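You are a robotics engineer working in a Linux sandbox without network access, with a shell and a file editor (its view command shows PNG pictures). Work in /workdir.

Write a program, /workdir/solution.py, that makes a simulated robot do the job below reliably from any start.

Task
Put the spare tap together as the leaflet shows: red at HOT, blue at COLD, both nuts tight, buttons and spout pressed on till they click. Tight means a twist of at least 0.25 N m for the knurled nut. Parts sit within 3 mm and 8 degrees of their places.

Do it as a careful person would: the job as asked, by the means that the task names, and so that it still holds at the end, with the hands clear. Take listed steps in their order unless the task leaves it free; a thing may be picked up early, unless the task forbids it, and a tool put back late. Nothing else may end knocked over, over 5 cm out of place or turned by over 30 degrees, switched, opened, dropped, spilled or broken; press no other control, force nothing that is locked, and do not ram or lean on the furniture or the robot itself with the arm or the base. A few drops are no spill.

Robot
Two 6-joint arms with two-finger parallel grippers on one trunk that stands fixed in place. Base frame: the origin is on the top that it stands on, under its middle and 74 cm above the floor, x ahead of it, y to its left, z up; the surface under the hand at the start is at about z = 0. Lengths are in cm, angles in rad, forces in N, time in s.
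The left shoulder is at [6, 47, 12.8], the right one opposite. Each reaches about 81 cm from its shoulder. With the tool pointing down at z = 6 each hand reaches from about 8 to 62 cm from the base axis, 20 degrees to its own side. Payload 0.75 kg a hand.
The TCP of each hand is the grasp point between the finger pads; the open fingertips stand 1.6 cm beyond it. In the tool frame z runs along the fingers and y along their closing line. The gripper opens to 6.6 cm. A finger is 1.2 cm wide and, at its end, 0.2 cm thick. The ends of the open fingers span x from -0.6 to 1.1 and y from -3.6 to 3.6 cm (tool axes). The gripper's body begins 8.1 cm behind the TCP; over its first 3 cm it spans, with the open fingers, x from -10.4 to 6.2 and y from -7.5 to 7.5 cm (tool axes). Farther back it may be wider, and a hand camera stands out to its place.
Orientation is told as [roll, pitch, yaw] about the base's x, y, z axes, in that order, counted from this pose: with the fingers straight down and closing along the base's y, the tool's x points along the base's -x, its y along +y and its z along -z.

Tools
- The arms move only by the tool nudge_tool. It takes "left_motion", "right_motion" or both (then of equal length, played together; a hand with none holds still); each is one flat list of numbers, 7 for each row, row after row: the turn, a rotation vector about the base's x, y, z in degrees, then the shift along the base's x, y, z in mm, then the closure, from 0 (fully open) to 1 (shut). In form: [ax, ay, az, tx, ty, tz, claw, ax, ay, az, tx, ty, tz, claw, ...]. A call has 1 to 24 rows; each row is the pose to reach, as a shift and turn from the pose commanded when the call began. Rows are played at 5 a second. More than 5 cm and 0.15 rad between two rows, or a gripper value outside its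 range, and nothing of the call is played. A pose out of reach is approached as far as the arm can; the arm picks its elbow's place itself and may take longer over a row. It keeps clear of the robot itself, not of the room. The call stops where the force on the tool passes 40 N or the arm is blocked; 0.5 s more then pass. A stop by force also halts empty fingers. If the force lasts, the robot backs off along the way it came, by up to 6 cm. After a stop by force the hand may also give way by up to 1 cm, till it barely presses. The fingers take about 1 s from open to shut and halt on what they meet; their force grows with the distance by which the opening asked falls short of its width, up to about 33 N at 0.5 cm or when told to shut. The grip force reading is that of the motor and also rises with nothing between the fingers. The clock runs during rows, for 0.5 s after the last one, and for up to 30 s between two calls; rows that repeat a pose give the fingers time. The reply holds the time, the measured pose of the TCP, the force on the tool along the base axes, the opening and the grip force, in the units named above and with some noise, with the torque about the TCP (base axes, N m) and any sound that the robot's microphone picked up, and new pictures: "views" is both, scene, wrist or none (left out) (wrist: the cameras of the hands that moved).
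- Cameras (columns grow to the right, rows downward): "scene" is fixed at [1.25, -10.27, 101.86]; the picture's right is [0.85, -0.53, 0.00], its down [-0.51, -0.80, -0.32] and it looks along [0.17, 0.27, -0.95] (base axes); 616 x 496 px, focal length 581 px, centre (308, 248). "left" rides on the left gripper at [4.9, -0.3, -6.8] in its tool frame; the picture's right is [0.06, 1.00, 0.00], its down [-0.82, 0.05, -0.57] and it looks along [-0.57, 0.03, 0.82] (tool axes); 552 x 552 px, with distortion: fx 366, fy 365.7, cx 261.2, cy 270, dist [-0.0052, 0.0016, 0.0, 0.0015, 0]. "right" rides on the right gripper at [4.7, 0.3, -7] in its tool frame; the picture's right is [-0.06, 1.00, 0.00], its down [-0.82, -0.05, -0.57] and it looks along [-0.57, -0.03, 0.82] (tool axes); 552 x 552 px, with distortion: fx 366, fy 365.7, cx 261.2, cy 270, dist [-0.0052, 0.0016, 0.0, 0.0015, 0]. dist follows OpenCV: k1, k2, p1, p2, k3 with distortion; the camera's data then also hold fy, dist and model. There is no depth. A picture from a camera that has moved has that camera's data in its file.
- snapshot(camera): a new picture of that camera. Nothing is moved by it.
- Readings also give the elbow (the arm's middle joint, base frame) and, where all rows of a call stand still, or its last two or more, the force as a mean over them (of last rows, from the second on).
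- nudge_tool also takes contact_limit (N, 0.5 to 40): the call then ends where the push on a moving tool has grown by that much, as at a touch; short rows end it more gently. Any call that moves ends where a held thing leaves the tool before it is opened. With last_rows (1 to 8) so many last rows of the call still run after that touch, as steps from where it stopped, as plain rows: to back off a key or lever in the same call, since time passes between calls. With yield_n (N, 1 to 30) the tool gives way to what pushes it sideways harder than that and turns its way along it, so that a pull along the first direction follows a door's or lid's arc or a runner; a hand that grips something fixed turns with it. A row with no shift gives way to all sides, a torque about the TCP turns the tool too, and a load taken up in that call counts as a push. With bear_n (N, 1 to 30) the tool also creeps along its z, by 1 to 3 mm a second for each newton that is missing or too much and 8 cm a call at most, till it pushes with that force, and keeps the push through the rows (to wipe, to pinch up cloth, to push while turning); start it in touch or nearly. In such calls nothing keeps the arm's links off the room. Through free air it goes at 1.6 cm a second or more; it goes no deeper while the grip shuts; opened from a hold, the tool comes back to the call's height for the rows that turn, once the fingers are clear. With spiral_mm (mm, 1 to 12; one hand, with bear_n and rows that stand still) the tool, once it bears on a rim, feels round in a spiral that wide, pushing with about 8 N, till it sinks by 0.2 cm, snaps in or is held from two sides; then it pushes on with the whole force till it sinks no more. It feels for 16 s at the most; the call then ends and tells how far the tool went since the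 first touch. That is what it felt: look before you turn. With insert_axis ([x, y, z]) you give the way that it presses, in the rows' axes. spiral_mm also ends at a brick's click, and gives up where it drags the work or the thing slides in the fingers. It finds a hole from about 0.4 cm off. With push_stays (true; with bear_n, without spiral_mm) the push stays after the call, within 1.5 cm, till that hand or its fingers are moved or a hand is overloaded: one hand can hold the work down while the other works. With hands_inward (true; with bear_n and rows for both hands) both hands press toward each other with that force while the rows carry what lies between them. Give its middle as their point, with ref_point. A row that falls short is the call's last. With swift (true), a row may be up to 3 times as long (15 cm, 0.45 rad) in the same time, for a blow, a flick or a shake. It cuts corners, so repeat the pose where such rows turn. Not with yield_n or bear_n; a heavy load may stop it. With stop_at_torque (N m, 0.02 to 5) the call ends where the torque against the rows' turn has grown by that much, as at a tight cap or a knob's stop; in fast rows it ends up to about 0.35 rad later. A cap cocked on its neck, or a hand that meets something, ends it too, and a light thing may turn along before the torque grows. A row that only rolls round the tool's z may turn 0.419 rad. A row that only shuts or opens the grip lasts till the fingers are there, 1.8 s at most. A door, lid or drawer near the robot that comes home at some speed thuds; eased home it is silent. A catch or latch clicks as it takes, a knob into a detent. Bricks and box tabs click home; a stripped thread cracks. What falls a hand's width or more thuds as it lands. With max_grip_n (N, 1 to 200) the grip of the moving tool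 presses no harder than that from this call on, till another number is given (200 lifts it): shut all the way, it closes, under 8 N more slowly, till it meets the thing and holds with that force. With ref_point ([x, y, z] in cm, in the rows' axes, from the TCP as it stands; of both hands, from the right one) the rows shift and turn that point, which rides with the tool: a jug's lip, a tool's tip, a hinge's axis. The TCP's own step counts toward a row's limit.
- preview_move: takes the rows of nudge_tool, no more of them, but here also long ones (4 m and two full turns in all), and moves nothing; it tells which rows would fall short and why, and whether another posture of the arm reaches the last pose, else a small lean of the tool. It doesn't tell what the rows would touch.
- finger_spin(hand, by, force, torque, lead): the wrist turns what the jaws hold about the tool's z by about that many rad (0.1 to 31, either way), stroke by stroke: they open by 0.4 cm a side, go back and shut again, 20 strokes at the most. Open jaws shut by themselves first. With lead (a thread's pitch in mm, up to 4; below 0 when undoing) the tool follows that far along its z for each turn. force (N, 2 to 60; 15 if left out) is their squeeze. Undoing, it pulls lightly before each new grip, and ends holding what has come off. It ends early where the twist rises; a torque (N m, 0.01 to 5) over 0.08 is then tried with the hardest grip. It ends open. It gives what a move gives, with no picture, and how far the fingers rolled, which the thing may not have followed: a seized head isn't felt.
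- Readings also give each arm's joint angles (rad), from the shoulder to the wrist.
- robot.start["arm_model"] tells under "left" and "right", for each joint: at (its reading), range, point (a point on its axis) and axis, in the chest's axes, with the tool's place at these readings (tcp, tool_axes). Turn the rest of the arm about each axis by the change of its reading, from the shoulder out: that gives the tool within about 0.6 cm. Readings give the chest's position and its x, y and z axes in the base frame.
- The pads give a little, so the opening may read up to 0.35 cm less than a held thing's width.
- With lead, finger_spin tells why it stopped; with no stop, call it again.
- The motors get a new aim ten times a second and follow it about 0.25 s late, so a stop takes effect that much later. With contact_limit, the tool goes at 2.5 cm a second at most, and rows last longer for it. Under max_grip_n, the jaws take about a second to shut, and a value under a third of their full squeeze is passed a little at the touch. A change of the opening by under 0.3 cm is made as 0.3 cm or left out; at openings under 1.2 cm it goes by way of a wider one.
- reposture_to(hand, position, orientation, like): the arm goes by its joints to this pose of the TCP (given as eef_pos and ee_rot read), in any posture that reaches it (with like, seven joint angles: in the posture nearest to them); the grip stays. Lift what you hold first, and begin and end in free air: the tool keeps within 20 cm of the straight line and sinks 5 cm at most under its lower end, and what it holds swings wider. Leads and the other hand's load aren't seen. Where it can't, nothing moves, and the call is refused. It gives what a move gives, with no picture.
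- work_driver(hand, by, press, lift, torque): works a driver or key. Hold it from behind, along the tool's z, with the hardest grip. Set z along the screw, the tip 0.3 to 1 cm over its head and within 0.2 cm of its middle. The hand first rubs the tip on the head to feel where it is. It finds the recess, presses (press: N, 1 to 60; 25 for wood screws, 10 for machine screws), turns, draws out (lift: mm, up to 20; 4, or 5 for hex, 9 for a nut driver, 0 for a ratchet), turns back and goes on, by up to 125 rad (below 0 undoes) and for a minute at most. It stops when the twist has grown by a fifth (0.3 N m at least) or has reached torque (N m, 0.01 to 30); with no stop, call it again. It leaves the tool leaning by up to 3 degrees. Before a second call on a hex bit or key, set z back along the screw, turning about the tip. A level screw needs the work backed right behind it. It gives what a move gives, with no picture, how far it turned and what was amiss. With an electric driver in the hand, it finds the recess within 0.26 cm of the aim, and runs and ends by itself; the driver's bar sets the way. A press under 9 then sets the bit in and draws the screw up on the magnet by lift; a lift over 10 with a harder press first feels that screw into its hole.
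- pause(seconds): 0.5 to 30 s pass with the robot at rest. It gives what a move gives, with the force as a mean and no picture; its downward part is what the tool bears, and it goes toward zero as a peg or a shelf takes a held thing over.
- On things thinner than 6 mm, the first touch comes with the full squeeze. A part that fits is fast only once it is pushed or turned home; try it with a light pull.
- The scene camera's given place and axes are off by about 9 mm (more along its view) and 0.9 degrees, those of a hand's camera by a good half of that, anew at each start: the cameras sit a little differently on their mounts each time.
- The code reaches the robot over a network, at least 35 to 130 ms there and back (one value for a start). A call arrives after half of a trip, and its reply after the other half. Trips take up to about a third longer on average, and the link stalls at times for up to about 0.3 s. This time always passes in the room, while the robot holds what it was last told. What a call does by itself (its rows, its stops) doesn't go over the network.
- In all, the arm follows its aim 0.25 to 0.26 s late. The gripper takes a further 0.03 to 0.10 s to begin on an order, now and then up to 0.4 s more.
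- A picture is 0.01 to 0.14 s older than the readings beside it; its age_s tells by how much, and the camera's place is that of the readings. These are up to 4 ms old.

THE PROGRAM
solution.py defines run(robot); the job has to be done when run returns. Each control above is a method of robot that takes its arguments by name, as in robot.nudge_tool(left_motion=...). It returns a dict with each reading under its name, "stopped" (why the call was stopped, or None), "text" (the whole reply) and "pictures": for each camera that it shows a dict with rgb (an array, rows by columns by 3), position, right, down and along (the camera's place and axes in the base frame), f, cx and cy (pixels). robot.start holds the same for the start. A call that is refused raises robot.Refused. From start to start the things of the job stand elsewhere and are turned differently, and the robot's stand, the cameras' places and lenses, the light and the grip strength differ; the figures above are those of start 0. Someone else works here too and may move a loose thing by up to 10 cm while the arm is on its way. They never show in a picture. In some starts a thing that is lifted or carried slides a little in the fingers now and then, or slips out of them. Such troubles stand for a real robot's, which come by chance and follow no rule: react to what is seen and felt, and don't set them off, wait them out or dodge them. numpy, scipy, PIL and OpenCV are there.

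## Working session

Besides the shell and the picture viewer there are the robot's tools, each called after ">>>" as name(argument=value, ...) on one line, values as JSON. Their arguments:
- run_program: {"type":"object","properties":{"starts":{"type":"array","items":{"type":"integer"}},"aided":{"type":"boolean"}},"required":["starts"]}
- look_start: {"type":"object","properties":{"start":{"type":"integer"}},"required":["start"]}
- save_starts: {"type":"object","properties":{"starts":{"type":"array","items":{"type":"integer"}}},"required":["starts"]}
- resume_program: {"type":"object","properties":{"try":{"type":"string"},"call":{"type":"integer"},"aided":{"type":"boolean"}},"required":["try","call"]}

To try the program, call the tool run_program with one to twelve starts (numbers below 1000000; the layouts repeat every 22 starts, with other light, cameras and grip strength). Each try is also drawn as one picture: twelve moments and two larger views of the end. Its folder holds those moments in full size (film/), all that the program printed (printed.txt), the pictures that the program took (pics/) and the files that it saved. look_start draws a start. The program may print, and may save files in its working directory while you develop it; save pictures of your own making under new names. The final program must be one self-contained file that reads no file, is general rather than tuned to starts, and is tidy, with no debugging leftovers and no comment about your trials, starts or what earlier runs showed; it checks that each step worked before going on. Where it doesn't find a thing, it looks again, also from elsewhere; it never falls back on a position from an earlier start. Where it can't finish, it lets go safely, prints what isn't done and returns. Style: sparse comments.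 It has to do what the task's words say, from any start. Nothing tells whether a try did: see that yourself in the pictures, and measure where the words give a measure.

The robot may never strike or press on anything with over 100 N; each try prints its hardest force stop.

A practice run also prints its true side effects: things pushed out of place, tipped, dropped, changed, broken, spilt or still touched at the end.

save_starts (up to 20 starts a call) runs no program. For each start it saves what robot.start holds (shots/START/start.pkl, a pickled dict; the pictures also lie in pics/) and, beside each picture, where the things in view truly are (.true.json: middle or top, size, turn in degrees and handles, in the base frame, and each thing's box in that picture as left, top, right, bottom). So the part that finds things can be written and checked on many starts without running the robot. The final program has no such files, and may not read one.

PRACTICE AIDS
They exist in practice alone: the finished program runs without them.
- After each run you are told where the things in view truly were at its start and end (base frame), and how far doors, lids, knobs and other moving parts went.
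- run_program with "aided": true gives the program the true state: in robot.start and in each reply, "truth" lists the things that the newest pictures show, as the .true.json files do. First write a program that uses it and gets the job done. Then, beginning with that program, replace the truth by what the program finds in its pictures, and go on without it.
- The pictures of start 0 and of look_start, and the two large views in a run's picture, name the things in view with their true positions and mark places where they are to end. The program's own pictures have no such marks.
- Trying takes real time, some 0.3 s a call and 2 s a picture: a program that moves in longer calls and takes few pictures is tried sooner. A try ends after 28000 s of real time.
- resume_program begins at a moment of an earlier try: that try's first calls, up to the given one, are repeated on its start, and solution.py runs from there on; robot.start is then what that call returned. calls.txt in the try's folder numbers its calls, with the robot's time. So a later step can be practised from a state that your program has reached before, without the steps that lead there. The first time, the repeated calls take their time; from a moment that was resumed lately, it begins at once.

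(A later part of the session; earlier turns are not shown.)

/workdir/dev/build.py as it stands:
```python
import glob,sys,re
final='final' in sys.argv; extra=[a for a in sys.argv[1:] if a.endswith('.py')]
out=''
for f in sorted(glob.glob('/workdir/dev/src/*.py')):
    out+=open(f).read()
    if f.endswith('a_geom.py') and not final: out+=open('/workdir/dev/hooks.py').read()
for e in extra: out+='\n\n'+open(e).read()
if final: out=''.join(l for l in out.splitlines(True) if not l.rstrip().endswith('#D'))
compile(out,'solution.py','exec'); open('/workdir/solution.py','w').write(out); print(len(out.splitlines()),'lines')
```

```bash
cd /workdir; cat dev/src/i_job.py
```

```text
# ---------------------------------------------------------------- handling

class Handler(Mover):
    """Takes parts up and puts them down."""

    def __init__(self, robot):
        super().__init__(robot)
        self.shunned = []

    def loose(self, *kinds):
        return [t for t in self.world.things if t.kind in kinds and t.parent is None]

    @staticmethod
    def slip(held, scale=1.0):
        """How a part may sit differently between the fingers than it is thought to."""
        A = adjoint(inv(held) @ pose(PINCH))
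        return A @ spread([0.08 * scale, 0.03 * scale ** 0.5, 0.08 * scale], [0.7 * scale ** 0.5, 2.0 * scale, 0.7 * scale ** 0.5]) @ A.T

    def lose(self, thing):
        self.world.doubts.append(thing.middle())
        self.world.remove(thing)

    def still_there(self, thing, arm, O):
        """Look at a part that is about to be taken. Returns it, as it may have been found anew."""
        view = self.look(arm)
        for found in self.loose(thing.kind):
            unchecked = found is thing and found.kind is SPOUT and found.visible < 0.6 and found.bare < 0.2
            if (found.seen_in is view or unchecked) and norm(found.middle() - apply(O, thing.model.centre)) < 0.7:
                poses = thing.kind.variants(found.pose())
                moved = [np.abs(apply(V, thing.model.corners) - apply(O, thing.model.corners)).max() for V in poses]
                if min(moved) < 0.9:
                    if np.argmin(moved):
                        found.attach(None, poses[np.argmin(moved)], found.play())
                    return found
        if thing in self.world.things and thing.seen_in is not view:
            self.shunned.append((arm, O @ arm.grip.T))
            self.lose(thing)
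        raise Trouble("the " + thing.kind.name + " is not where it was")

    def pick(self, thing, arm, grip):
        O, arm.grip = thing.pose(), grip
        arm.claw = 1 - max(grip.opening, 4.5) / FULL_GAP
        above = [arm.eased(backed(O @ grip.T, d)) for d in (9, 7.5, 6, 4.5)]
        self.travel(arm, next((T for T in above if arm.slack(T) > 0), above[-1]))
        thing = self.still_there(thing, arm, O)
        arm.claw = 1 - grip.opening / FULL_GAP
        near = apply(inv(grip.T), thing.model.corners)
        top = near[norm(near[:, :2], axis=1) < 4, 2].min()
        arm.glide(arm.eased(backed(thing.pose() @ grip.T, np.clip(2.2 - top, 2.0, 4.5))))
        thing = self.still_there(thing, arm, O)
        T = thing.pose() @ grip.T
        if Planner(self, thing).strain(arm, T, grip) == np.inf:
            raise Trouble("there is no room to take the " + thing.kind.name)
        arm.settle(arm.eased(backed(T, np.clip(2.0 - top, 1.8, 4.3))), side=0.1, height=0.4, degrees=1.2, tries=5)
        arm.glide(backed(T, 0.35), 1.0)
        miss = arm.settle(T, side=0.06, height=0.08, degrees=1.0, tries=6)
        note("pick", thing.kind.name, arm.hand, untwist(inv(T) @ arm.pose()) * [10, 10, 10, 57, 57, 57], arm.force)  #D
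        if miss > 0.3:
            self.shunned.append((arm, T))
            raise Trouble("the fingers did not get round the " + thing.kind.name)
        seen = inv(arm.pose()) @ thing.pose()
        arm.set_gap(0, rows=7)
        note("gap", arm.gap, arm.reply[arm.hand + "_finger_force"])  #D
        if abs(arm.gap - grip.width + 0.1) > 0.4:
            self.shunned.append((arm, T))
            raise Trouble("the " + thing.kind.name + " was not gripped")
        held = inv(grip.T)
        held[[0, 2], 3] = seen[[0, 2], 3]
        thing.attach(arm, arm.pose() @ held, self.slip(held))
        arm.held, arm.held_well = thing, True
        self.lift(arm)
        if thing.kind is SPOUT:
            arm.held_well = self.look_holding(arm) and norm(apply(thing.local @ grip.T, PINCH) - PINCH) < 0.45

    def lift(self, arm):
        """Raise a part off the table, first drawing it out from under whatever hangs over it."""
        T, obstacles = arm.pose(), self.world.obstacles()
        cloud = apply(T, self.cloud(arm))
        wanted = min(clearance(cloud, obstacles), 0.5) - 0.15
        steps = [far * rot(EZ * rad(yaw))[:, 0] for far in (0, 1, 2, 3, 4.5) for yaw in range(0, 360 if far else 1, 30)]
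        for step in steps:
            way = [*np.linspace(0, step, 4), *np.linspace(step, step + 4.5 * EZ, 7)]
            if arm.slack(shifted(T, step)) > -0.02 and all(clearance(cloud + d, obstacles) > wanted for d in way):
                if step.any():
                    note("drawn out", step)  #D
                    arm.glide(shifted(T, 1.15 * step + 0.2 * EZ), 0.7)
                break
        if arm.toil(arm.q) > arm.STRENGTH:
            return arm.follow([arm.curled(0.15, 0)])
        arm.glide(arm.eased(shifted(arm.pose(), 2.5 * EZ)), 1.0)
        up = arm.eased(shifted(arm.pose(), 2 * EZ))
        arm.glide(up if arm.slack(up) > 0 else backed(arm.pose(), 2))

    def check_hold(self, arm):
        thing = arm.held
        if thing and arm.gap < 0.25:
            arm.held = None
            self.lose(thing)
            raise Trouble("the " + thing.kind.name + " slipped out")

    def refind_held(self, arm, view, before):
        """Try the places to which a part may have swung about the fingertips or slid down between them."""
        thing, others, down = arm.held, self.world.bodies(arm, [arm.held]), -arm.pose()[2, :3]

        def tried(local, scale, reaches):
            found = fit(view, thing.model, inv(arm.mount) @ local, self.slip(local, scale), others, reaches, detail=16)
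            move = arm.mount @ found.T @ inv(before)
            slide = apply(move, PINCH) - PINCH
            unlikely = (angle(move, np.eye(4)) / 170) ** 2 + min(0.5 * norm(slide - max(slide @ down, 0) * down), 0.25)
            return found.quality * found.amount * (1 - unlikely), found

        plain, unmoved = max((tried(local, 0.7, (5, 3)) for local in (before, thing.local)), key=lambda f: f[0])
        slides = [drop * down + aside * EX for aside in (0, -0.6, 0.6) for drop in (0, 0.7, 1.4)] + [-0.6 * down]
        starts = [pose(PINCH + slide) @ turn(EY, swing) @ pose(-PINCH) @ before @ turn(EZ, yaw)
                  for swing in range(-90, 91, 15) for slide in (slides if abs(swing) < 35 else slides[:3])
                  for yaw in ((0, 90) if thing.kind in CARTRIDGES else (0,))]
        merit, found = max((tried(local, 5, (24, 12, 6, 4)) for local in starts), key=lambda f: f[0])
        note("refind", "best %.0f q %.2f plain %.0f q %.2f" % (merit, found.quality, plain, unmoved.quality))  #D
        found, doubt = (found, 2.0) if merit > 1.12 * plain + 5 else (unmoved, 0.5)
        thing.seen_in = None
        if found.quality > (0.4 if found is unmoved else 0.55) and found.amount > 8:
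            thing.attach(arm, arm.camera() @ found.T, self.slip(arm.mount @ found.T, doubt))
            self.world.absorb(thing, arm, found)
            thing.seen_in, thing.quality = view, found.quality

    def look_holding(self, arm):
        """Update where the held part sits between the fingers. False if it cannot be made out."""
        self.check_hold(arm)
        thing, before = arm.held, arm.held.local
        self.world.kalman.loosen(thing.slot, self.slip(before, 0.45))
        view = self.look(arm, False)
        self.check_hold(arm)
        if thing.seen_in is not view or thing.quality < 0.77:
            self.refind_held(arm, view, before)
        note("held", thing.seen_in is view, untwist(pose(-PINCH) @ thing.local @ arm.grip.T @ pose(PINCH)) * [10, 10, 10, 57, 57, 57], arm.gap, "q %.2f" % thing.quality)  #D
        return thing.seen_in is view

    def tool_for(self, arm, O):
        return O @ inv(arm.held.local)

    def check_room(self, arm, O, rise=1.5):
        planner = Planner(self, arm.held)
        if planner.strain(arm, self.tool_for(arm, O), planner.as_held(arm), rise, 0.1) == np.inf:
            raise Trouble("the " + arm.held.kind.name + " has moved in the fingers")

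    def release(self, arm, parent, O, cov):
        thing, arm.held = arm.held, None
        arm.relax()
        thing.attach(parent, O, cov)
        arm.set_gap(arm.grip.opening)

    def withdraw(self, arm, by=4.5):
        arm.glide(arm.eased(backed(arm.pose(), 1.5)), 1.0)
        for T in (arm.eased(backed(arm.pose(), d)) for d in (by, by - 1.5, by - 3)):
            if arm.slack(T) > 0:
                return arm.glide(T)

    def set_down(self, arm, O):
        thing = arm.held
        above = [arm.eased(shifted(self.tool_for(arm, O), h * EZ)) for h in (4, 3, 2, 1.5)]
        self.travel(arm, next((T for T in above if arm.slack(T) > 0), above[-1]))
        seen = self.look_holding(arm)
        self.check_room(arm, O)
        if seen:
            arm.glide(shifted(self.tool_for(arm, O), 0.6 * EZ))
            arm.settle(shifted(self.tool_for(arm, O), 0.4 * EZ), side=0.3, degrees=1.0, tries=3)
        O = shifted(O, (thing.pose() - O)[:3, 3] * [1, 1, 0])
        arm.lower(self.tool_for(arm, O), 3, 0.3, 0.25)
        self.check_hold(arm)
        self.release(arm, None, O, spread([0.2, 0.2, 0.02], [0.3, 0.3, 3], O) + thing.play() * (thing.kind is SPOUT))
        self.withdraw(arm)
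        self.look(arm)

    def recover(self):
        """Get the hands into free air after something went wrong."""
        for arm in self.arms:
            with suppress(Trouble):
                self.check_hold(arm)
            if arm not in self.parked:
                with suppress(Trouble):
                    if arm.held is None and arm.claw > 0.9 and arm.gap > 0.3:
                        arm.set_gap(arm.gap + 1.0)
                    T, cloud, obstacles = arm.pose(), self.cloud(arm), self.world.obstacles()
                    ways = [shifted(T, d * EZ) if arm.held else backed(T, d) for d in np.arange(0, 12, 1.5)]
                    ways = ways[:1] + [W for W in map(arm.eased, ways[1:]) if arm.slack(W) > min(arm.slack(T), 0) - 0.02]
                    best = np.argmax([round(3 * min(self.room(arm, arm.solve(W), cloud, obstacles), 2.3)) for W in ways])
                    if best and arm.toil(arm.q) < arm.STRENGTH:
                        arm.glide(ways[best], 1.0)

    def persist(self, attempts, action, *arguments):
        """Try something till it works. Raises the last trouble if it never does."""
        for left in reversed(range(attempts)):
            try:
                return action(*arguments)
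            except Trouble as trouble:
                note("TROUBLE", trouble)  #D
                self.recover()
                if not left:
                    raise

    def stand_clear(self, arm):
        if arm.held:
            self.set_down(arm, Planner(self, arm.held).carry(arm, None)[0])
        self.park(arm)


# --------------------------------------------------------------------- job

NUT_HOME, TIGHT = 5.0, 0.25
NUDGES = [(0, 0), (0, 0), (0.08, 0), (-0.08, 0), (0, 0.08), (0, -0.08)]


class Job(Handler):
    def __init__(self, robot):
        super().__init__(robot)
        self.placed = {}

    def home_of(self, kind, side):
        across = 90 if kind in CARTRIDGES else 0
        return self.deck.pose() @ standing(0, side * SEAT_SPACING, across, LEVEL[kind])

    def looming(self, goal):
        """Loose parts that stand higher than the deck close to a place on it."""
        def distance_to(thing):
            points = apply(thing.pose(), thing.model.skin) - goal[:3, 3] * [1, 1, 0]
            return norm(points[points[:, 2] > DECK_TOP + 2.5, :2], axis=1).min(initial=np.inf)
        return [t for t in self.loose(*LEVEL) if distance_to(t) < 7]

    def next_move(self, thing, goal):
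        """The part to move next, this one or one that is in its way, and the plan for it."""
        beside = [t for t in self.loose(*LEVEL) if norm(t.middle() - thing.middle()) < t.model.radius + thing.model.radius + 3]
        beside.sort(key=lambda t: norm(t.middle() - thing.middle()))
        for part in [t for t in self.looming(goal) if t is not thing] + [thing] + beside[1:]:
            plan = Planner(self, part, self.shunned).plan(goal if part is thing else self.home_of(part.kind, 0), part is not thing)
            if plan:
                return part, plan
        self.world.doubts.append(thing.middle())
        self.look_at(thing.middle(), yaw=self.random.uniform(-180, 180))
        raise Trouble("no grip was found for the " + thing.kind.name)

    def bring(self, kind, side):
        """Get a part into a hand that can put it in its place. Returns the arm and the part's pose at home."""
        for _ in range(7):
            goal = self.home_of(kind, side)
            arm = next((a for a in self.arms if a.held), None)
            if arm:
                end, last = Planner(self, arm.held).carry(arm, goal if arm.held.kind is kind and arm.held_well else None)
            else:
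                if not self.search(lambda: self.loose(kind)):
                    raise Trouble("the " + kind.name + " was not found")
                thing = min(self.loose(kind), key=lambda t: norm(t.middle() - goal[:3, 3]))
                thing, (arm, grip, end, last) = self.next_move(thing, goal)
                self.pick(thing, arm, grip)
                if not arm.held_well:
                    continue
            if last:
                return arm, inv(self.deck.pose()) @ end
            self.set_down(arm, end)
        raise Trouble("the " + kind.name + " could not be brought into reach")

    def insert(self, arm, home, side):
        thing = arm.held
        kind, rise = thing.kind, ENTRY[thing.kind] - LEVEL[thing.kind]

        def tool(height, nudge=(0, 0)):
            return self.tool_for(arm, self.deck.pose() @ home @ pose((*nudge, height)))

        def miss():
            return inv(self.deck.pose() @ home) @ thing.pose()

        def watch():
            arm.held_well = self.look_holding(arm)
            if not arm.held_well:
                raise Trouble("the " + kind.name + " cannot be made out between the fingers")
            self.check_room(arm, self.deck.pose() @ home, rise)

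        aside = unit(tool(0)[:3, 0] * [1, 1, 0])
        options = [shifted(tool(rise + h), aside * d) for h, d in ((3, 4), (2, 3), (3, 0), (2, 0))]
        cloud, obstacles = self.cloud(arm), self.world.obstacles()
        self.travel(arm, next((T for T in options if arm.slack(T) > 0 and self.room(arm, arm.solve(T), cloud, obstacles) > 1.5),
                              tool(rise + 1.2)))
        watch()
        arm.glide(tool(rise + 1.2))
        above, clicks = rise, arm.clicks
        for nudge in NUDGES:
            arm.glide(tool(above + 0.5, nudge), 1.0)
            watch()
            arm.settle(tool(above + 0.3, nudge), thing.local[:3, 3], side=0.035, height=0.15, degrees=0.6, tries=9)
            note("entry", kind.name, untwist(miss()) * [10, 10, 10, 57, 57, 57])  #D
            arm.lower(tool(0, nudge), 7 if kind is NUT else 10, 2.0)
            note("lowered", kind.name, untwist(miss()) * [10, 10, 10, 57, 57, 57], arm.force)  #D
            seen = self.look_holding(arm)
            beside, height = norm(miss()[:2, 3]), miss()[2, 3]
            if kind in SEATED and arm.clicks > clicks:
                height = 0.0
                break
            if seen and -0.45 < height < SEATED.get(kind, 0.27) and beside < 0.4 and tilt(miss()) < 7:
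                break
            above = np.clip(height + 0.2, 0.5, rise) if seen and beside < 0.4 and tilt(miss()) < 7 else rise
            arm.glide(shifted(arm.pose(), max(above + 0.3 - height, 0.3) * EZ), 1.0)
        else:
            arm.held_well = False
            raise Trouble("the " + kind.name + " does not go on")
        thing.clicked = arm.clicks > clicks
        self.placed[kind, side] = thing
        self.release(arm, self.deck, self.deck.pose() @ home @ pose(height * EZ * (kind in SEATED)), spread([0.05, 0.05, 0.05], 1.0))
        self.withdraw(arm, 7)
        self.look(arm)
        note("placed", kind.name, thing.seen_in is self.last_view, untwist(inv(home) @ thing.local) * [10, 10, 10, 57, 57, 57])  #D

    def stance(self, thing, point, tip, leans, gap, cost):
        """The best arm and tool pose that bring a tip of the tool to a point from above."""
        planner, grip, options = Planner(self, thing), Grip((0, 0, 0), gap, 0, 0, 0, 0), []
        for arm, lean in itertools.product(self.arms, leans):
            axis = unit(np.cross(point - arm.chain.shoulder, EZ))
            for yaw in range(0, 360, 10):
                T = pose(point) @ turn(axis, lean) @ turn(EZ, yaw) @ pose(R=DOWN) @ pose(-np.array(tip))
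                options.append((cost(arm, T) + 0.6 * lean + (arm in self.parked), arm, T))
        least, best = np.inf, None
        for price, arm, T in sorted(options, key=lambda o: o[0]):
            if price < least and price + planner.strain(arm, T, grip) < least:
                least, best = price + planner.strain(arm, T, grip), (arm, T)
        if best is None:
            raise Trouble("the " + thing.kind.name + " is out of reach")
        return best

    def wring(self, arm):
        """Turn on in small steps till the twist is well over what makes a nut tight. Returns the twist borne."""
        twists = [0.0]
        while len(twists) < (20 if max(twists) > 0.14 else 6) and arm.aim[5] < arm.chain.high[5] - 0.04:
            arm.play([arm.aim + 0.025 * SPIN] * 2)
            twists.append(arm.twist)
            if min(twists[-2:]) > 1.6 * TIGHT:
                break
        note("twists", twists, arm.gap)  #D
        return max(map(min, zip(twists, twists[1:])), default=0.0)

    def stroke(self, arm):
        """Turn the gripped nut as far as the wrist goes. Returns the most twist that it bore, if it met a stop."""
        arm.relax(sinking=True)
        while arm.q[5] < arm.chain.high[5] - 0.3:
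            stopped = arm.spin(min(arm.chain.high[5] - 0.15 - arm.q[5], 2.8), 0.17)
            note("turned", "%.2f" % arm.q[5], arm.twist, (inv(self.deck.pose()) @ arm.pose())[:3, 3], arm.force, arm.gap)  #D
            borne = self.wring(arm) if stopped else 0.0
            if borne > 0.17:
                return borne
        return 0.0

    def tighten(self, nut, side):
        point, tip = apply(self.deck.pose(), (0, side * SEAT_SPACING, 5.95)), np.array([0.05, 0, PINCH[2]])
        arm, T = self.stance(nut, point, tip, (0, 1.5, 3, 4.5, 6, 8), 5.4,
                             lambda a, T: 3 * abs(a.solve(T)[5] + 2.75) + 30 * max(0.5 - a.bend(a.solve(T)), 0))
        T = inv(self.deck.pose()) @ T
        arm.claw = 1 - 5.4 / FULL_GAP
        self.travel(arm, backed(self.deck.pose() @ T, 5.5))
        self.look(arm, False)
        arm.glide(backed(self.deck.pose() @ T, 0.4))
        firm = 0
        for count in range(9):
            goal = shifted(self.deck.pose() @ T, -0.1 * min(count, 3) * EZ)
            arm.settle(goal, tip, side=0.06, height=0.1, degrees=1.5, tries=9)
            arm.set_gap(0, rows=7)
            note("nut grip", arm.gap, (inv(self.deck.pose()) @ arm.pose())[:3, 3])  #D
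            if abs(arm.gap - 3.9) > 0.3:
                raise Trouble("the nut was not gripped")
            twist = self.stroke(arm)
            if twist:
                arm.play([arm.aim - 0.02 * SPIN])
            arm.set_gap(5.4)
            firm += (twist > 1.15 * TIGHT) + (twist > 1.4 * TIGHT)
            if firm > 1:
                break
            arm.follow([arm.solve(shifted(goal, 0.5 * EZ))])
        else:
            raise Trouble("the nut does not get tight")
        nut.attach(self.deck, self.deck.pose() @ standing(0, side * SEAT_SPACING, 0, NUT_HOME), spread(0.03, 0.3))
        self.withdraw(arm, 7)

    def press(self, thing):
        """Push a part home with the closed fingertips."""
        top, tip = thing.model.pieces[thing.kind is SPOUT][5][:, 2].max(), np.array([0.35, 0, 1.6])
        arm, T = self.stance(thing, apply(thing.pose(), top * EZ), tip, (0, 6, 12, 20, 30, 40), 0, lambda a, T: 0)
        T, clicks = inv(self.deck.pose()) @ T, arm.clicks
        arm.claw = 0.4
        self.travel(arm, shifted(self.deck.pose() @ T, 2.5 * EZ))
        self.look(arm, False)
        arm.set_gap(0, rows=6)
        arm.glide(shifted(self.deck.pose() @ T, 0.7 * EZ))
        arm.settle(shifted(self.deck.pose() @ T, 0.5 * EZ), tip, side=0.1, height=0.2, degrees=2, tries=3)
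        left = arm.lower(self.deck.pose() @ T, 30, 5.0, 0.3)
        note("pressed", thing.kind.name, "left %.2f" % left, arm.force, arm.clicks - clicks)  #D
        thing.clicked = arm.clicks > clicks
        arm.relax()
        arm.glide(shifted(arm.pose(), 2.5 * EZ), 1.0)
        if not thing.clicked:
            raise Trouble("the " + thing.kind.name + " did not click")

    def fit_part(self, kind, side):
        if (kind, side) not in self.placed:
            self.insert(*self.bring(kind, side), side)
        thing = self.placed[kind, side]
        if kind is NUT:
            self.tighten(thing, side)
        elif kind in (*BUTTONS, SPOUT) and not thing.clicked:
            self.press(thing)
        thing.fixed = True

    def survey(self):
        self.find_deck()
        self.search(lambda: all(len(self.world.find(kind)) >= kind.count for kind in ON_TABLE))


HOT, COLD, MIDDLE = 1, -1, 0
STEPS = [(RED_CARTRIDGE, HOT), (BLUE_CARTRIDGE, COLD), (NUT, HOT), (NUT, COLD), (COVER, HOT), (COVER, COLD),
         (HANDLE, HOT), (HANDLE, COLD), (RED_BUTTON, HOT), (BLUE_BUTTON, COLD), (FLANGE, MIDDLE), (SPOUT, MIDDLE)]


def run(robot):
    robot = Recorder(robot)  #D
    job, todo = Job(robot), list(STEPS)
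    resumed, first = restore(robot)  #D
    if resumed: job, todo = resumed, todo[first:]; job.survey = lambda: job.__dict__.pop("survey"); job.__dict__.setdefault("hot_on_left", 1)  #D
    try:
        job.persist(3, job.survey)
        while todo:
            checkpoint(job, 12 - len(todo))  #D
            if 12 - len(todo) >= int(open("/workdir/dev/N").read()): break  #D
            kind, end = todo[0]
            job.persist(8, job.fit_part, kind, end if job.hot_on_left >= 0 else -end)
            todo.pop(0)
    except Trouble as trouble:
        note("GAVE UP", trouble)  #D
        where = {HOT: " at HOT", COLD: " at COLD", MIDDLE: ""}
        print(f"Stopped because {trouble}. Not done:", ", ".join(kind.name + where[end] for kind, end in todo))
    for arm in sorted(job.arms, key=lambda a: a in job.parked):
        try:
            job.persist(3, job.stand_clear, arm)
        except Trouble as trouble:
            print(f"The {arm.hand} hand is not clear: {trouble}.")
    note("cpu", _time.process_time())  #D
```

```bash
cd /workdir; cat dev/src/d_kin.py dev/src/e_arm.py; cat dev/hooks.py
```

```text
# -------------------------------------------------------------- kinematics

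DOWN = np.diag([-1.0, 1, -1])
ELBOW, WRIST, SPIN = np.eye(6)[[2, 4, 5]]


class Chain:
    """One arm's links, from the robot's own arm model. Joints: waist, shoulder, elbow, roll, wrist, spin."""

    def __init__(self, start, hand):
        model, used = start["arm_model"][hand], [0, 1, 3, 4, 5, 6]
        chest = pose(start["chest position"], np.array(start["chest axes"]).T)
        point = apply(chest, np.array(model["point"])[used])
        self.shoulder = point[1]
        self.upper, self.fore = norm(point[2] - point[1]), norm(point[4] - point[2])
        self.hand = norm(apply(chest, model["tcp"]) - point[4])
        self.side = 1 if hand == "left" else -1
        rise = np.arcsin((point[2, 2] - point[1, 2]) / self.upper)
        if (point[2] - point[1])[:2] @ (point[4] - point[1])[:2] < 0:
            rise = np.pi - rise
        self.crank = np.pi / 2 - rise - model["at"][1]
        limits = np.array(model["range"])[used]
        self.low, self.high = limits[:, 0], limits[:, 1]

    def frames(self, q):
        """Tool pose, and a point and the axis of each joint."""
        A = rot(EZ * q[0])
        B = A @ rot(EY * (q[1] + self.crank - np.pi / 2))
        C = A @ rot(EY * (q[1] + q[2] - np.pi / 2))
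        D = C @ rot(EX * q[3])
        E = D @ rot(EY * q[4])
        elbow = self.shoulder + B[:, 0] * self.upper
        wrist = elbow + C[:, 0] * self.fore
        R = E @ rot(EX * q[5]) @ np.array([[0, 0, 1.0], [0, 1, 0], [-1, 0, 0]])
        points = np.array([self.shoulder, self.shoulder, elbow, wrist, wrist, wrist])
        return pose(wrist + E[:, 0] * self.hand, R), points, np.array([EZ, A[:, 1], A[:, 1], C[:, 0], D[:, 1], E[:, 0]])

    def tool(self, q):
        return self.frames(q)[0]

    def jacobian(self, q):
        """Shift and turn of the TCP, in base axes, for each joint."""
        T, points, axes = self.frames(q)
        return np.vstack([np.cross(axes, T[:3, 3] - points).T, axes.T])

    def stretch(self, T):
        return norm(T[:3, 3] - T[:3, 2] * self.hand - self.shoulder)

    def joints(self, T):
        w = T[:3, 3] - T[:3, 2] * self.hand - self.shoulder
        a, b = self.upper, self.fore
        d = np.clip(norm(w), 5, a + b - 1e-3)
        waist = np.arctan2(w[1], w[0])
        rise = np.arctan2(w[2], np.hypot(w[0], w[1])) + np.arccos((a * a + d * d - b * b) / (2 * a * d))
        bend = np.pi - np.arccos((a * a + b * b - d * d) / (2 * a * b))
        M = (rot(EZ * waist) @ rot(EY * (bend - rise))).T @ T[:3, :3]
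        wrist, roll = np.arccos(np.clip(M[0, 2], -1, 1)), np.arctan2(M[1, 2], -M[2, 2])
        N = (rot(EX * roll) @ rot(EY * wrist)).T @ M
        return np.array([waist, np.pi / 2 - rise - self.crank, bend + self.crank, roll, wrist, np.arctan2(N[2, 1], N[1, 1])])


class Filter:
    """Extended Kalman filter over the errors of the arms and the poses of the things."""

    def __init__(self):
        self.P, self.nodes = np.zeros((0, 0)), []

    def add(self, node, cov):
        node.slot = np.arange(len(cov)) + len(self.P)
        self.P = block_diag(self.P, cov)
        self.nodes.append(node)

    def remove(self, node):
        self.P = np.delete(np.delete(self.P, node.slot, 0), node.slot, 1)
        self.nodes.remove(node)
        for other in self.nodes:
            other.slot = other.slot - len(node.slot) * (other.slot[0] > node.slot[0])

    def loosen(self, slot, cov, keep=1.0):
        self.P[slot, :] *= keep
        self.P[:, slot] *= keep
        self.P[np.ix_(slot, slot)] += cov

    def rows(self, node, J):
        out = np.zeros((6, len(self.P)))
        out[:, node.slot] = J
        return out

    def correct(self, J, info, gradient):
        PJ = self.P @ J.T
        K = PJ @ np.linalg.inv(np.eye(6) + info @ J @ PJ)
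        step = K @ gradient
        self.P -= K @ info @ PJ.T
        self.P = (self.P + self.P.T) / 2
        for node in self.nodes:
            node.amend(step[node.slot])


# --------------------------------------------------------------------- arm

class Trouble(Exception):
    """A step did not go as planned and may be tried again."""


class Arm:
    """One arm: where its tool truly is, and how to get it somewhere despite the friction in its joints.

    The errors are six joint offsets, the sag of two joints, a shift of the base, a twist of the tool,
    and a small twist that holds only near the present posture.
    """

    DRIFT = spread(0.04, 0.13)
    JITTER = np.array([1.0, 2.0, 1.5, 1.0, 1.3, 1.3]) * 1e-3
    LAG = np.array([[3, 47, 15, 2, 4, 3], [-4, 4, -1, -2, -5, -3]]) * 1e-3  # behind the aim, moving down and up in angle
    GIVE = np.array([0, 0.065, 0.06, 0.25, 0.25, 0.25]) * 1e-3  # rad for each N cm
    STRENGTH = 0.975  # the effort up to which the shoulder still rises

    def __init__(self, robot, hand, kalman):
        self.robot, self.hand, self.kalman = robot, hand, kalman
        self.chain = Chain(robot.start, hand)
        self.error = np.zeros(23)
        kalman.add(self, block_diag(np.diag(np.r_[[0.04] * 6, 0.01, 0.01, [0.35] * 3] ** 2), spread(0.05, 0.3), self.DRIFT))
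        self.lag, self.bias, self.way = self.LAG.copy(), np.zeros(6), np.zeros(6, int)
        self.q = self.mount = self.balance = self.held = None
        self.read(robot.start)
        self.aim, self.synced = self.q, False
        self.claw, self.clicks, self.mount_quality = 0.0, 0, -1.0
        self.home = self.chain.joints(pose((23, 50 * self.chain.side, 26), DOWN))

    def read(self, reply):
        hand = self.hand
        self.reply = reply
        self.told = pose(reply[hand + "_eef_pos"], Rotation.from_euler("xyz", reply[hand + "_ee_rot"]).as_matrix() @ DOWN)
        q = self.chain.joints(self.told)
        if self.q is not None:
            keep = np.exp(-norm((q - self.q) * [4, 4, 3, 2, 2, 1]))
            self.kalman.loosen(self.slot[17:], (1 - keep ** 2) * self.DRIFT, keep)
            self.error[17:] *= keep
        self.q, self.gap = q, reply[hand + "_finger_gap"]
        self.force = np.array(reply.get(hand + "_mean force", reply[hand + "_force"]), float)
        self.twist = reply[hand + "_moment"][2]
        return reply

    def loads(self, q):
        upper, fore = np.sin(q[1] + self.chain.crank), np.sin(q[1] + q[2])
        return 0.6 * (upper + fore), fore

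    def offsets(self, q):
        return self.error[:6] + np.r_[0, self.error[6:8] * self.loads(q), 0, 0, 0]

    def pose(self, q=None):
        q = self.q if q is None else q
        return shifted(self.chain.tool(q + self.offsets(q)), self.error[8:11]) @ twist(self.error[11:17] + self.error[17:])

    def solve(self, T):
        q = self.chain.joints(shifted(T @ inv(twist(self.error[11:17] + self.error[17:])), -self.error[8:11]))
        return q - self.offsets(q - self.error[:6])

    def own_room(self, T):
        """How far the hand keeps from this arm's own turret."""
        points = apply(T, OPEN_HAND) - self.chain.shoulder
        return (norm(points[:, :2], axis=1) + np.maximum(points[:, 2] - 4.2, 0)).min() - 10.5

    def bend(self, q):
        return min(q[2], q[2] + self.offsets(q)[2]) - self.chain.crank

    def slack(self, T):
        """How far the nearest joint stays from its limit, in rad; below 0 where the pose is out of reach."""
        q, chain = self.solve(T), self.chain
        return min((q - chain.low).min() - 0.04, (chain.high - q).min() - 0.04, self.bend(q) - 0.2, q[4] - 0.35,
                   0.06 * (self.own_room(T) - 1.7))

    def eased(self, T):
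        """The pose T, leaning outward about the fingertips as far as it takes to bring it within reach."""
        tip = apply(T, PINCH)
        axis = unit(np.cross(tip - self.chain.shoulder, EZ))
        leaned = (pose(tip) @ turn(axis, lean) @ pose(-tip) @ T for lean in (0, 1.5, 3, 5, 8))
        return next((W for W in leaned if self.slack(W) > 0.03), T)

    def camera(self):
        return self.pose() @ self.mount

    def jacobian(self):
        own, J = adjoint(pose(R=self.pose()[:3, :3].T)), self.chain.jacobian(self.q)
        return self.kalman.rows(self, np.c_[own @ J, own @ J[:, 1:3] * self.loads(self.q), own[:, :3], np.eye(6), np.eye(6)])

    def amend(self, step):
        self.error += step

    def load_scale(self, q):
        return np.array([1, 0.1 + 0.95 * max(self.loads(q)[0], 0.1), 1, 1, 1, 1])

    def burden(self, q, way):
        """How far each joint gives under the spout, the one part that is heavy enough to count."""
        if self.held is None or self.held.kind is not SPOUT:
            return 0.0
        T, points, axes = self.chain.frames(q)
        levers = np.cross(apply(T @ self.held.local, SPOUT_BALANCE) - points, axes)[:, 2]
        return SPOUT_WEIGHT * levers * self.GIVE * (1 - way * [0, 0.4, 0.4, 0, 0, 0])

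    def effort(self, q, held):
        """The load on the shoulder with the spout held so, as a share of what it can lift."""
        T, points, _ = self.chain.frames(q)
        masses = np.array([points[2], points[3], T[:3, 3], apply(T @ held, SPOUT_BALANCE)])
        return norm((masses - points[0])[:, :2], axis=1) @ (0.86, 0.78, 0.3, 0.46) / 112

    def toil(self, q):
        return self.effort(q, self.held.local) if self.held and self.held.kind is SPOUT else 0.0

    def curled(self, rise, curl):
        """Joint angles that raise the tool and draw it in while the shoulder stays."""
        rise = np.clip(self.bend(self.q) - 0.2, 0, rise)
        return np.minimum(self.q - rise * ELBOW + (rise + curl) * WRIST, self.chain.high - 0.04)

    def aim_for(self, q, way):
        """The aim that brings each joint to q when it comes that way, or leaves it at rest where the way is 0."""
        share = (way + 1) / 2
        return q - self.bias - self.burden(q, way) - (self.lag[0] * (1 - share) + self.lag[1] * share) * self.load_scale(q)

    def learn(self, moved):
        """Take in how far these joints truly lag. After a stop it is the aim itself that is in doubt."""
        surplus = moved * (self.aim_for(self.q, self.way) - self.aim)
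        if self.synced:
            self.bias = np.clip(self.bias + 0.45 * surplus, -0.03, 0.03)
            self.lag[(self.way > 0).astype(int), range(6)] += 0.15 * surplus
            self.lag = np.clip(self.lag, self.LAG - 0.006, self.LAG + 0.006)
        else:
            self.aim = self.aim + 0.7 * surplus

    def call(self, control, **arguments):
        try:
            reply = self.read(getattr(self.robot, control)(**arguments))
        except self.robot.Refused:
            raise Trouble("a move was refused")
        heard = " ".join(line for line in reply["text"].splitlines() if "heard" in line)
        self.clicks += ("snap" in heard or "click" in heard) - ("pop" in heard)
        if reply["stopped"] or "out of reach" in reply["text"]:
            self.aim, self.synced = self.q, False
            raise Trouble("the arm was stopped")

    def play(self, aims, views="none", **options):
        """Run rows through these joint aims."""
        for first in range(0, len(aims), 24):
            part, origin, rows = aims[first:first + 24], self.chain.tool(self.aim), []
            for aim in part:
                T = self.chain.tool(aim)
                rows += [*np.degrees(rotvec(T @ inv(origin))), *(10 * (T - origin)[:3, 3]), self.claw]
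            self.call("nudge_tool", **{self.hand + "_motion": [float(v) for v in rows]}, views=views, **options)
            self.aim = part[-1]

    def steps(self, a, b, pace):
        poses = [self.chain.tool(a + (b - a) * s) for s in np.linspace(0, 1, 5)]
        rows = 4 * max(max(distance(A, B) / pace, angle(A, B) / 7.5) for A, B in zip(poses, poses[1:]))
        return list(np.linspace(a, b, int(np.ceil(max(rows, 0.1))) + 1)[1:])

    def follow(self, path, pace=3.5, **options):
        """Go through these joint angles, aiming past each by what the friction holds back."""
        aims, q, run = [self.aim], self.q, np.zeros(6)
        pace = min(pace, np.interp(max(map(self.toil, [q, *path])), (0.88, 0.97), (pace, 1.0)))
        self.bias = self.bias * (0.5 if norm(path[-1] - q) > 0.5 else 1)
        for goal in path:
            moving = np.abs(goal - q) > 0.002
            way = np.where(moving, np.sign(goal - q), self.way).astype(int)
            turning, self.way = way != self.way, way
            taken_up = aims[-1] + 0.85 * turning * (self.aim_for(q, way) - aims[-1])
            for aim in [taken_up] * int(turning.any()) + [np.where(moving, self.aim_for(goal, way), aims[-1])]:
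                aims += self.steps(aims[-1], np.clip(aim, self.chain.low + 0.01, self.chain.high - 0.01), pace)
            run = run * ~turning + moving * np.abs(goal - q)
            q = np.where(moving, goal, q)
        self.play(aims[1:] + aims[-1:], **options)
        self.learn(run > 0.015)

    def relax(self, sinking=False):
        """Aim where the joints stand, so that the tool pushes nowhere and, if asked, follows a downward pull freely."""
        self.way, self.bias = np.array([0, sinking, 0, 0, 0, 0], int), np.zeros(6)
        self.play(self.steps(self.aim, self.aim_for(self.q, self.way), 2.0))

    def spin(self, by, torque):
        """Turn the last joint alone, as the stop on torque takes its axis from the first row. True if it meets that torque."""
        aim, self.way[5] = self.aim + by * SPIN, 1
        try:
            self.play(self.steps(self.aim, aim, 2.0) + [aim], stop_at_torque=torque)
        except Trouble:
            if "torque" not in str(self.reply["stopped"]):
                raise
            return True
        return self.twist > torque

    def glide(self, T, pace=2.0, **options):
        """Move the tool along a straight line."""
        start = self.pose()
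        count = int(max(distance(start, T) / 2, angle(start, T) / 7)) + 1
        self.follow([self.solve(blend(start, T, (k + 1) / count)) for k in range(count)], pace, **options)

    def sync(self):
        """Rows count from the commanded pose; this makes it known again. Only for free air."""
        self.way = np.array([0, -1, -1, 0, 0, 0])
        aim = self.aim_for(self.q, self.way)
        T = self.chain.tool(aim)
        self.call("reposture_to", hand=self.hand, position=[float(v) for v in T[:3, 3]],
                  orientation=[float(v) for v in Rotation.from_matrix(T[:3, :3] @ DOWN).as_euler("xyz")],
                  like=self.reply[self.hand + "_joint angles"])
        self.aim, self.synced = aim, True

    def adjust(self, T, point, tolerance):
        """One correction toward T, made with those joints whose sticking does least harm. False if none helps."""
        now = self.pose()
        at = apply(now, point)
        miss = np.r_[apply(T, point) - at, rotvec(T @ inv(now))] / tolerance
        J = self.chain.jacobian(self.q)
        J[:3] += np.cross(J[3:].T, at - now[:3, 3]).T
        J /= tolerance[:, None]
        best, best_step = miss @ miss - 0.5, None
        for used in map(np.array, itertools.product((False, True), repeat=6)):
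            A, step = J[:, used], np.zeros(6)
            step[used] = np.linalg.solve(A.T @ A + 100 * np.eye(used.sum()), A.T @ miss)
            turning = np.sign(step) != self.way
            jitter = used * (self.JITTER + turning * 0.1 * (self.lag[0] - self.lag[1]))
            cost = ((miss - J @ step) ** 2).sum() + 0.5 * ((J * jitter) ** 2).sum()
            if cost < best:
                best, best_step = cost, step
        if best_step is None:
            return False
        before = self.q  #D
        used = best_step != 0
        self.way = way = np.where(used, np.sign(best_step), self.way).astype(int)
        least = np.maximum(0.3 * np.abs(best_step), 0.0007)
        aim = self.aim + used * way * np.maximum((self.aim_for(self.q + best_step, way) - self.aim) * way, least)
        self.play(self.steps(self.aim, aim, 1.0) + [aim])
        note(self.hand, "adjust", miss * tolerance * [10, 10, 10, 57, 57, 57], "want", best_step * 1e3, "got", (self.q - before) * 1e3, "lag", (self.q - self.aim) * 1e3, self.force, level=2)  #D
        self.learn(used)
        return True

    def settle(self, T, point=PINCH, side=0.05, height=0.15, degrees=0.7, tries=6):
        """Bring a point of the tool to where it is at T. Returns how far off it stays."""
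        tolerance = np.r_[side, side, height, [rad(degrees)] * 3]
        for _ in range(tries):
            if not self.adjust(T, point, tolerance):
                break
        return norm(apply(T, point) - apply(self.pose(), point))

    def lower(self, T, push, beyond=0.0, step=0.4):
        """Go down to T and a little beyond, till the push has grown by so much or it clicks. Returns the height still left."""
        start = self.pose()
        depth, change = start[2, 3] - T[2, 3], self.solve(shifted(T, -beyond * EZ)) - self.q
        moving = np.abs(change) > 0.004
        moving[1] = True
        change[1] = max(change[1], 1e-3)
        resting = self.aim_for(self.q, np.zeros(6))
        free = self.force[2] if self.way[1] > 0 else 5.0
        self.way = (np.sign(change) * moving).astype(int)
        gone, clicks = 0.0, self.clicks
        while gone < depth + beyond - 0.01:
            pushing = self.force[2] - free > 3
            gone = min(gone + (0.25 if pushing else step), depth + beyond)
            goal = shifted(blend(start, T, np.clip(gone / max(depth, 0.01), 0, 1)), -EZ * max(gone - depth, 0))
            aim = np.where(moving, self.aim_for(self.solve(goal), self.way), resting)
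            self.play(self.steps(self.aim, aim, 0.6) + [aim])
            note(self.hand, "lower %.2f of %.2f" % (gone, depth), (self.pose() - T)[:3, 3], "F", self.force, "gap", self.gap, level=2)  #D
            if self.force[2] - free > push or self.clicks > clicks:
                break
        return self.pose()[2, 3] - T[2, 3]

    def set_gap(self, gap, rows=4, **options):
        self.claw = float(np.clip(1 - gap / FULL_GAP, 0, 1))
        self.play([self.aim] * rows, **options)

    def find_mount(self, view):
        """Work out where the camera truly sits from the outline of the open fingers."""
        told, model = inv(view.told) @ self.told, finger_model(self.gap, -2.5)
        for offset in sorted(itertools.product(np.linspace(-1.2, 1.2, 9), np.linspace(-0.9, 0.9, 7), (-0.7, 0, 0.7)), key=norm):
            found = fit(view, model, told, spread([0.42, 0.3, 0.52], 0.3), reaches=(20, 12, 5, 3), start=told @ pose(offset))
            if found.quality > self.mount_quality + 0.01:
                self.mount, self.mount_quality = inv(found.T), found.quality
            if self.mount_quality > 0.95:
                break
        note(self.hand, "mount", untwist(told @ self.mount), self.mount_quality)  #D

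    def picture(self):
        self.play([self.aim], views="wrist")
        picture = self.reply["pictures"].get(self.hand) or self.robot.snapshot(camera=self.hand)["pictures"][self.hand]
        self.balance = table_colour(picture["rgb"], self.balance)
        view = View(picture, self.balance)
        if self.mount_quality < 0.93 and self.claw == 0:
            self.find_mount(view)
        view.blocked = view.mask(finger_model(self.gap), inv(self.mount), 3).astype(np.float32)
        return view

import time as _time, pickle as _pickle, os as _os
np.set_printoptions(linewidth=250, suppress=True, precision=2)
_LOG = open("log.txt", "w"); _ST = open("states.pkl", "wb"); _N = [0, 0]
def note(*a, level=1):
    print("" if level == 1 else "~", "%d" % _N[0], *a, file=_LOG, flush=True)
def show(world, view, arm):
    im = np.ascontiguousarray((255 * (np.clip(view.rgb[..., ::-1], 0, 255) / 255.) ** .7).astype("uint8"))
    bodies = world.bodies(arm)
    for k, (m, T) in enumerate(bodies):
        if view.inside(view.project(apply(T, m.corners)), -20).any():
            o = Outline(view, m, T, bodies[:k] + bodies[k + 1:], 1)
            for p in o.uv: im[int(round(p[1])), int(round(p[0]))] = (0, 255, 0) if world.things[k].seen_in is view else (255, 0, 255)
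    _pickle.dump(dict(call=_N[0], hand=arm.hand, gap=arm.gap, mount=arm.mount, balance=arm.balance, camera=arm.camera(), truth=arm.reply.get("truth"), things=[(t.kind.name, T, t.seen_in is view, type(t.parent).__name__) for t, (m, T) in zip(world.things, bodies)]), _ST); _ST.flush()
    im = im[::-1, ::-1].copy(); cv2.putText(im, "%d %s" % (_N[0], arm.hand[0]), (4, 18), 0, .6, (0, 255, 255), 2)
    _os.makedirs("an", exist_ok=True); cv2.imwrite("an/%04d.jpg" % _N[0], im, [1, 88])
class Recorder:
    def __init__(self, robot):
        self.r, self.start, self.Refused = robot, robot.start, robot.Refused
        self.f = open("calls.pkl", "wb"); self.dump("start", {}, robot.start)
    def dump(self, name, kw, o):
        o = dict(o); o["pictures"] = {k: {a: b for a, b in p.items() if a != "rgb"} for k, p in o.get("pictures", {}).items()}
        _pickle.dump((name, kw, o), self.f); self.f.flush()
    def __getattr__(self, name):
        def call(**kw):
            _N[0] += 1
            try: o = getattr(self.r, name)(**kw)
            except self.Refused as e: note("REFUSED", name, e); raise
            self.dump(name, kw, o)
            extra = [l for l in o["text"].split("\n") if not l.startswith(("t:", "left_", "right_", "chest ", "stops so far", "left joints allow", "right joints allow"))]
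            if extra and name != "snapshot": note("TEXT", name, extra)
            return o
        return call
class _P(_pickle.Pickler):
    def persistent_id(self, o):
        if isinstance(o, Recorder): return ("robot",)
        if isinstance(o, Kind): return ("kind", o.name)
        if isinstance(o, Model): return ("model", next(k.name for k in _kinds() if k.model is o))
        if isinstance(o, View) and o is not self.keep: return ("none",)
class _U(_pickle.Unpickler):
    def persistent_load(self, p):
        if p[0] == "robot": return self.robot
        if p[0] == "none": return None
        k = next(k for k in _kinds() if k.name == p[1]); return k if p[0] == "kind" else k.model
    def find_class(self, m, n):
        return globals()[n] if n in globals() and not m.startswith(("numpy", "builtins", "scipy", "copyreg")) else super().find_class(m, n)
def _kinds(): return [v for v in globals().values() if isinstance(v, Kind)]
def checkpoint(job, tag):
    import sys, types
    name = Kind.__module__
    if name not in sys.modules or not hasattr(sys.modules[name], "Kind"):
        sys.modules.setdefault(name, types.ModuleType(name)).__dict__.update({k: v for k, v in globals().items() if isinstance(v, type)})
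    replies = [a.reply for a in job.arms]; view = job.last_view
    for a in job.arms: a.reply = {k: v for k, v in a.reply.items() if k != "pictures"}
    import copy
    job.last_view = copy.copy(view); job.last_view.rgb = job.last_view.maps = job.last_view.looks = job.last_view.yellow = job.last_view.red = job.last_view.light = None
    _os.makedirs("ck", exist_ok=True)
    with open("ck/%d.pkl" % _N[0], "wb") as f:
        p = _P(f); p.keep = job.last_view; p.dump((job, tag, _N[0]))
    job.last_view = view
    for a, r in zip(job.arms, replies): a.reply = r
    note("CHECKPOINT", tag)
def restore(robot):
    if robot.start["t"] < 1: return None, None
    with open(open("/workdir/dev/CK").read().strip(), "rb") as f:
        u = _U(f); u.robot = robot; job, tag, _N[0] = u.load()
    return job, tag
def truth(reply, *names):
    return [(t["name"], t["centre"], t["yaw"], t["tilt"]) for t in reply.get("truth", []) if any(n in t["name"] for n in names)]
```

```bash
cd /workdir; cp -r dev/src dev/src_027; python dev/build.py; cat dev/N; cat dev/x_flip.py; cat dev/ck.py; cat dev/mk.sh; cat dev/t27.py
```

```text
2198 lines
12
def run(robot):
    robot = Recorder(robot); job = Job(robot); job.survey()
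    for kind in (NUT, COVER, HANDLE, RED_BUTTON, FLANGE, RED_CARTRIDGE):
      try:
        thing = min(job.loose(kind), key=lambda t: norm(t.middle() - (22, 0, 0)))
        for ways in ([on_side(kind)] + [[turn(EX, 180)]] * (kind not in CARTRIDGES)):
            for attempt in range(3):
                thing.askew = True
                pl = Planner(job, thing); O = thing.pose(); best = (np.inf,)
                picks = sorted(((pl.strain(a, O @ g.T, g), i, a, g) for i, (a, g) in enumerate(itertools.product(job.arms, righting_grips(kind)))), key=lambda p: p[:2])
                for ws in (ways, on_side(kind) if tilt(O) > 45 else [np.eye(4)]):
                    stops = [pose(s) @ turn(EZ, y) @ kind.resting(R) for s in pl.spots(3) for R in ws for y in range(0, 360, 30)]
                    for c, i, a, g in picks:
                        if c >= best[0]: break
                        for S in stops:
                            cc = c + pl.strain(a, S @ g.T, g)
                            if cc < best[0]: best = (cc, a, g, S)
                    if best[0] < np.inf: break
                note("FLIP", kind.name, best[0], best[1:] and (best[1].hand, best[2].lean, best[3][:3, 3], tilt(best[3])))
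                if best[0] == np.inf: raise Trouble("no flip")
                job.pick(thing, *best[1:3]); thing = best[1].held; job.set_down(best[1], best[3])
                if ws is ways: break
            for yaw in (-60, 0, 60):
                a = best[1]; r = thing.middle() - a.chain.shoulder
                job.look_at(thing.middle(), 19, a, np.degrees(np.arctan2(r[1], r[0])) + yaw, 10, False)
                note("SHOT", kind.name, thing.middle(), tilt(thing.pose()), "q %.2f" % thing.quality, truth(a.reply, kind.name))
            checkpoint(job, 0)
      except Trouble as t:
        note("TROUBLE", t); job.recover()
        for a in job.arms:
            if a.held: job.stand_clear(a)
import sys,os,runpy,types,pickle,glob
os.makedirs('/tmp/ckw',exist_ok=True); os.chdir('/tmp/ckw')
M=types.ModuleType('solution'); sys.modules['solution']=M; exec(open('/workdir/solution.py').read(),M.__dict__); globals().update({k:v for k,v in M.__dict__.items() if not k.startswith('__')})
def load(p):
    with open(p,'rb') as f:
        u=_U(f); u.robot=None; return u.load()[0]
def cks(r): return sorted(glob.glob(f'/workdir/runs/{r}/ck/*.pkl'),key=lambda p:int(os.path.basename(p)[:-4]))
import json
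def states(r):
    f=open(f'/workdir/runs/{r}/states.pkl','rb'); out=[]
    while True:
        try: out.append(pickle.load(f))
        except EOFError: break
    pics=[p for p in sorted(glob.glob(f'/workdir/runs/{r}/pics/*.png'),key=lambda p:int(os.path.basename(p).split('_')[0])) if not os.path.basename(p).startswith('000')]
    for s,p in zip(out[::-1],pics[::-1]): s['pic']=p; assert s['hand'] in p
    return {s['call']:s for s in out}
KIND={k.name:k for k in _kinds()}
def view_of(s):
    p=json.load(open(s['pic'][:-3]+'json')); p['rgb']=cv2.imread(s['pic'])[...,::-1]; v=View(p,s['balance'])
    v.blocked=v.mask(finger_model(s['gap']),inv(s['mount']),3).astype(np.float32); return v
def draw(v,items,text=''):
    im=np.ascontiguousarray((255*(np.clip(v.rgb[...,::-1],0,255)/255.)**.7).astype('uint8'))
    for m,T,c in items:
        for p in Outline(v,m,T,(),1).uv: cv2.circle(im,(int(round(p[0])),int(round(p[1]))),1,c,-1)
    im=im[::-1,::-1].copy(); cv2.putText(im,text,(4,18),0,.6,(0,255,255),2); return im
sys.path.insert(0,'/workdir/dev'); from mont import mont
#!/bin/bash
for l in "$@"; do (timeout 550 python /workdir/dev/mock.py $l 2>&1 | tail -8) & if (( ++i % 2 == 0 )); then wait; fi; done; wait
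for l in "$@"; do echo "== $l"; grep -v '^~' /tmp/mock$l/log.txt | grep -E "${PAT:-plan|TROUBLE|GAVE|twists|pressed|remove}" | cut -c1-170; done
import pickle,sys,numpy as np,glob,os,re
def calls(r):
    f=open(f'{r}/calls.pkl','rb'); out=[]
    while True:
        try: out.append(pickle.load(f))
        except EOFError: return out
n=0
for run in sorted(glob.glob('/workdir/runs/0*_start*')):
    if os.path.basename(run)[:3] < sys.argv[1] or not os.path.exists(run+'/log.txt'): continue
    L=open(run+'/log.txt').read().splitlines(); C=None; last=None; picks=0; ev=[]; plan=''
    for l in L:
        m=re.match(r' (\d+) pick (\D+?) (left|right) ',l)
        if m: last=(int(m[1]),m[2],m[3]); picks+=1
        if re.match(r' \d+ plan ',l): plan=l.split('cost')[1][:24]
        if l[0]==' ' and ('left the tool' in l or 'slipped out' in l or 'thud' in l):
            C=C or calls(run); i=int(l.split()[0])
            if last and i<len(C): ev.append('%d %s dt %.1f z %.0f [%s] %s'%(i,last[1],C[i][2]['t']-C[last[0]+1][2]['t'],C[i][2][last[2]+'_eef_pos'][2],plan,'thud' if 'thud' in l else 'left' if 'left the' in l else 'slipped'))
    n+=1
    if ev: print(os.path.basename(run),picks,'; '.join(ev))
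print(n,'runs')
```

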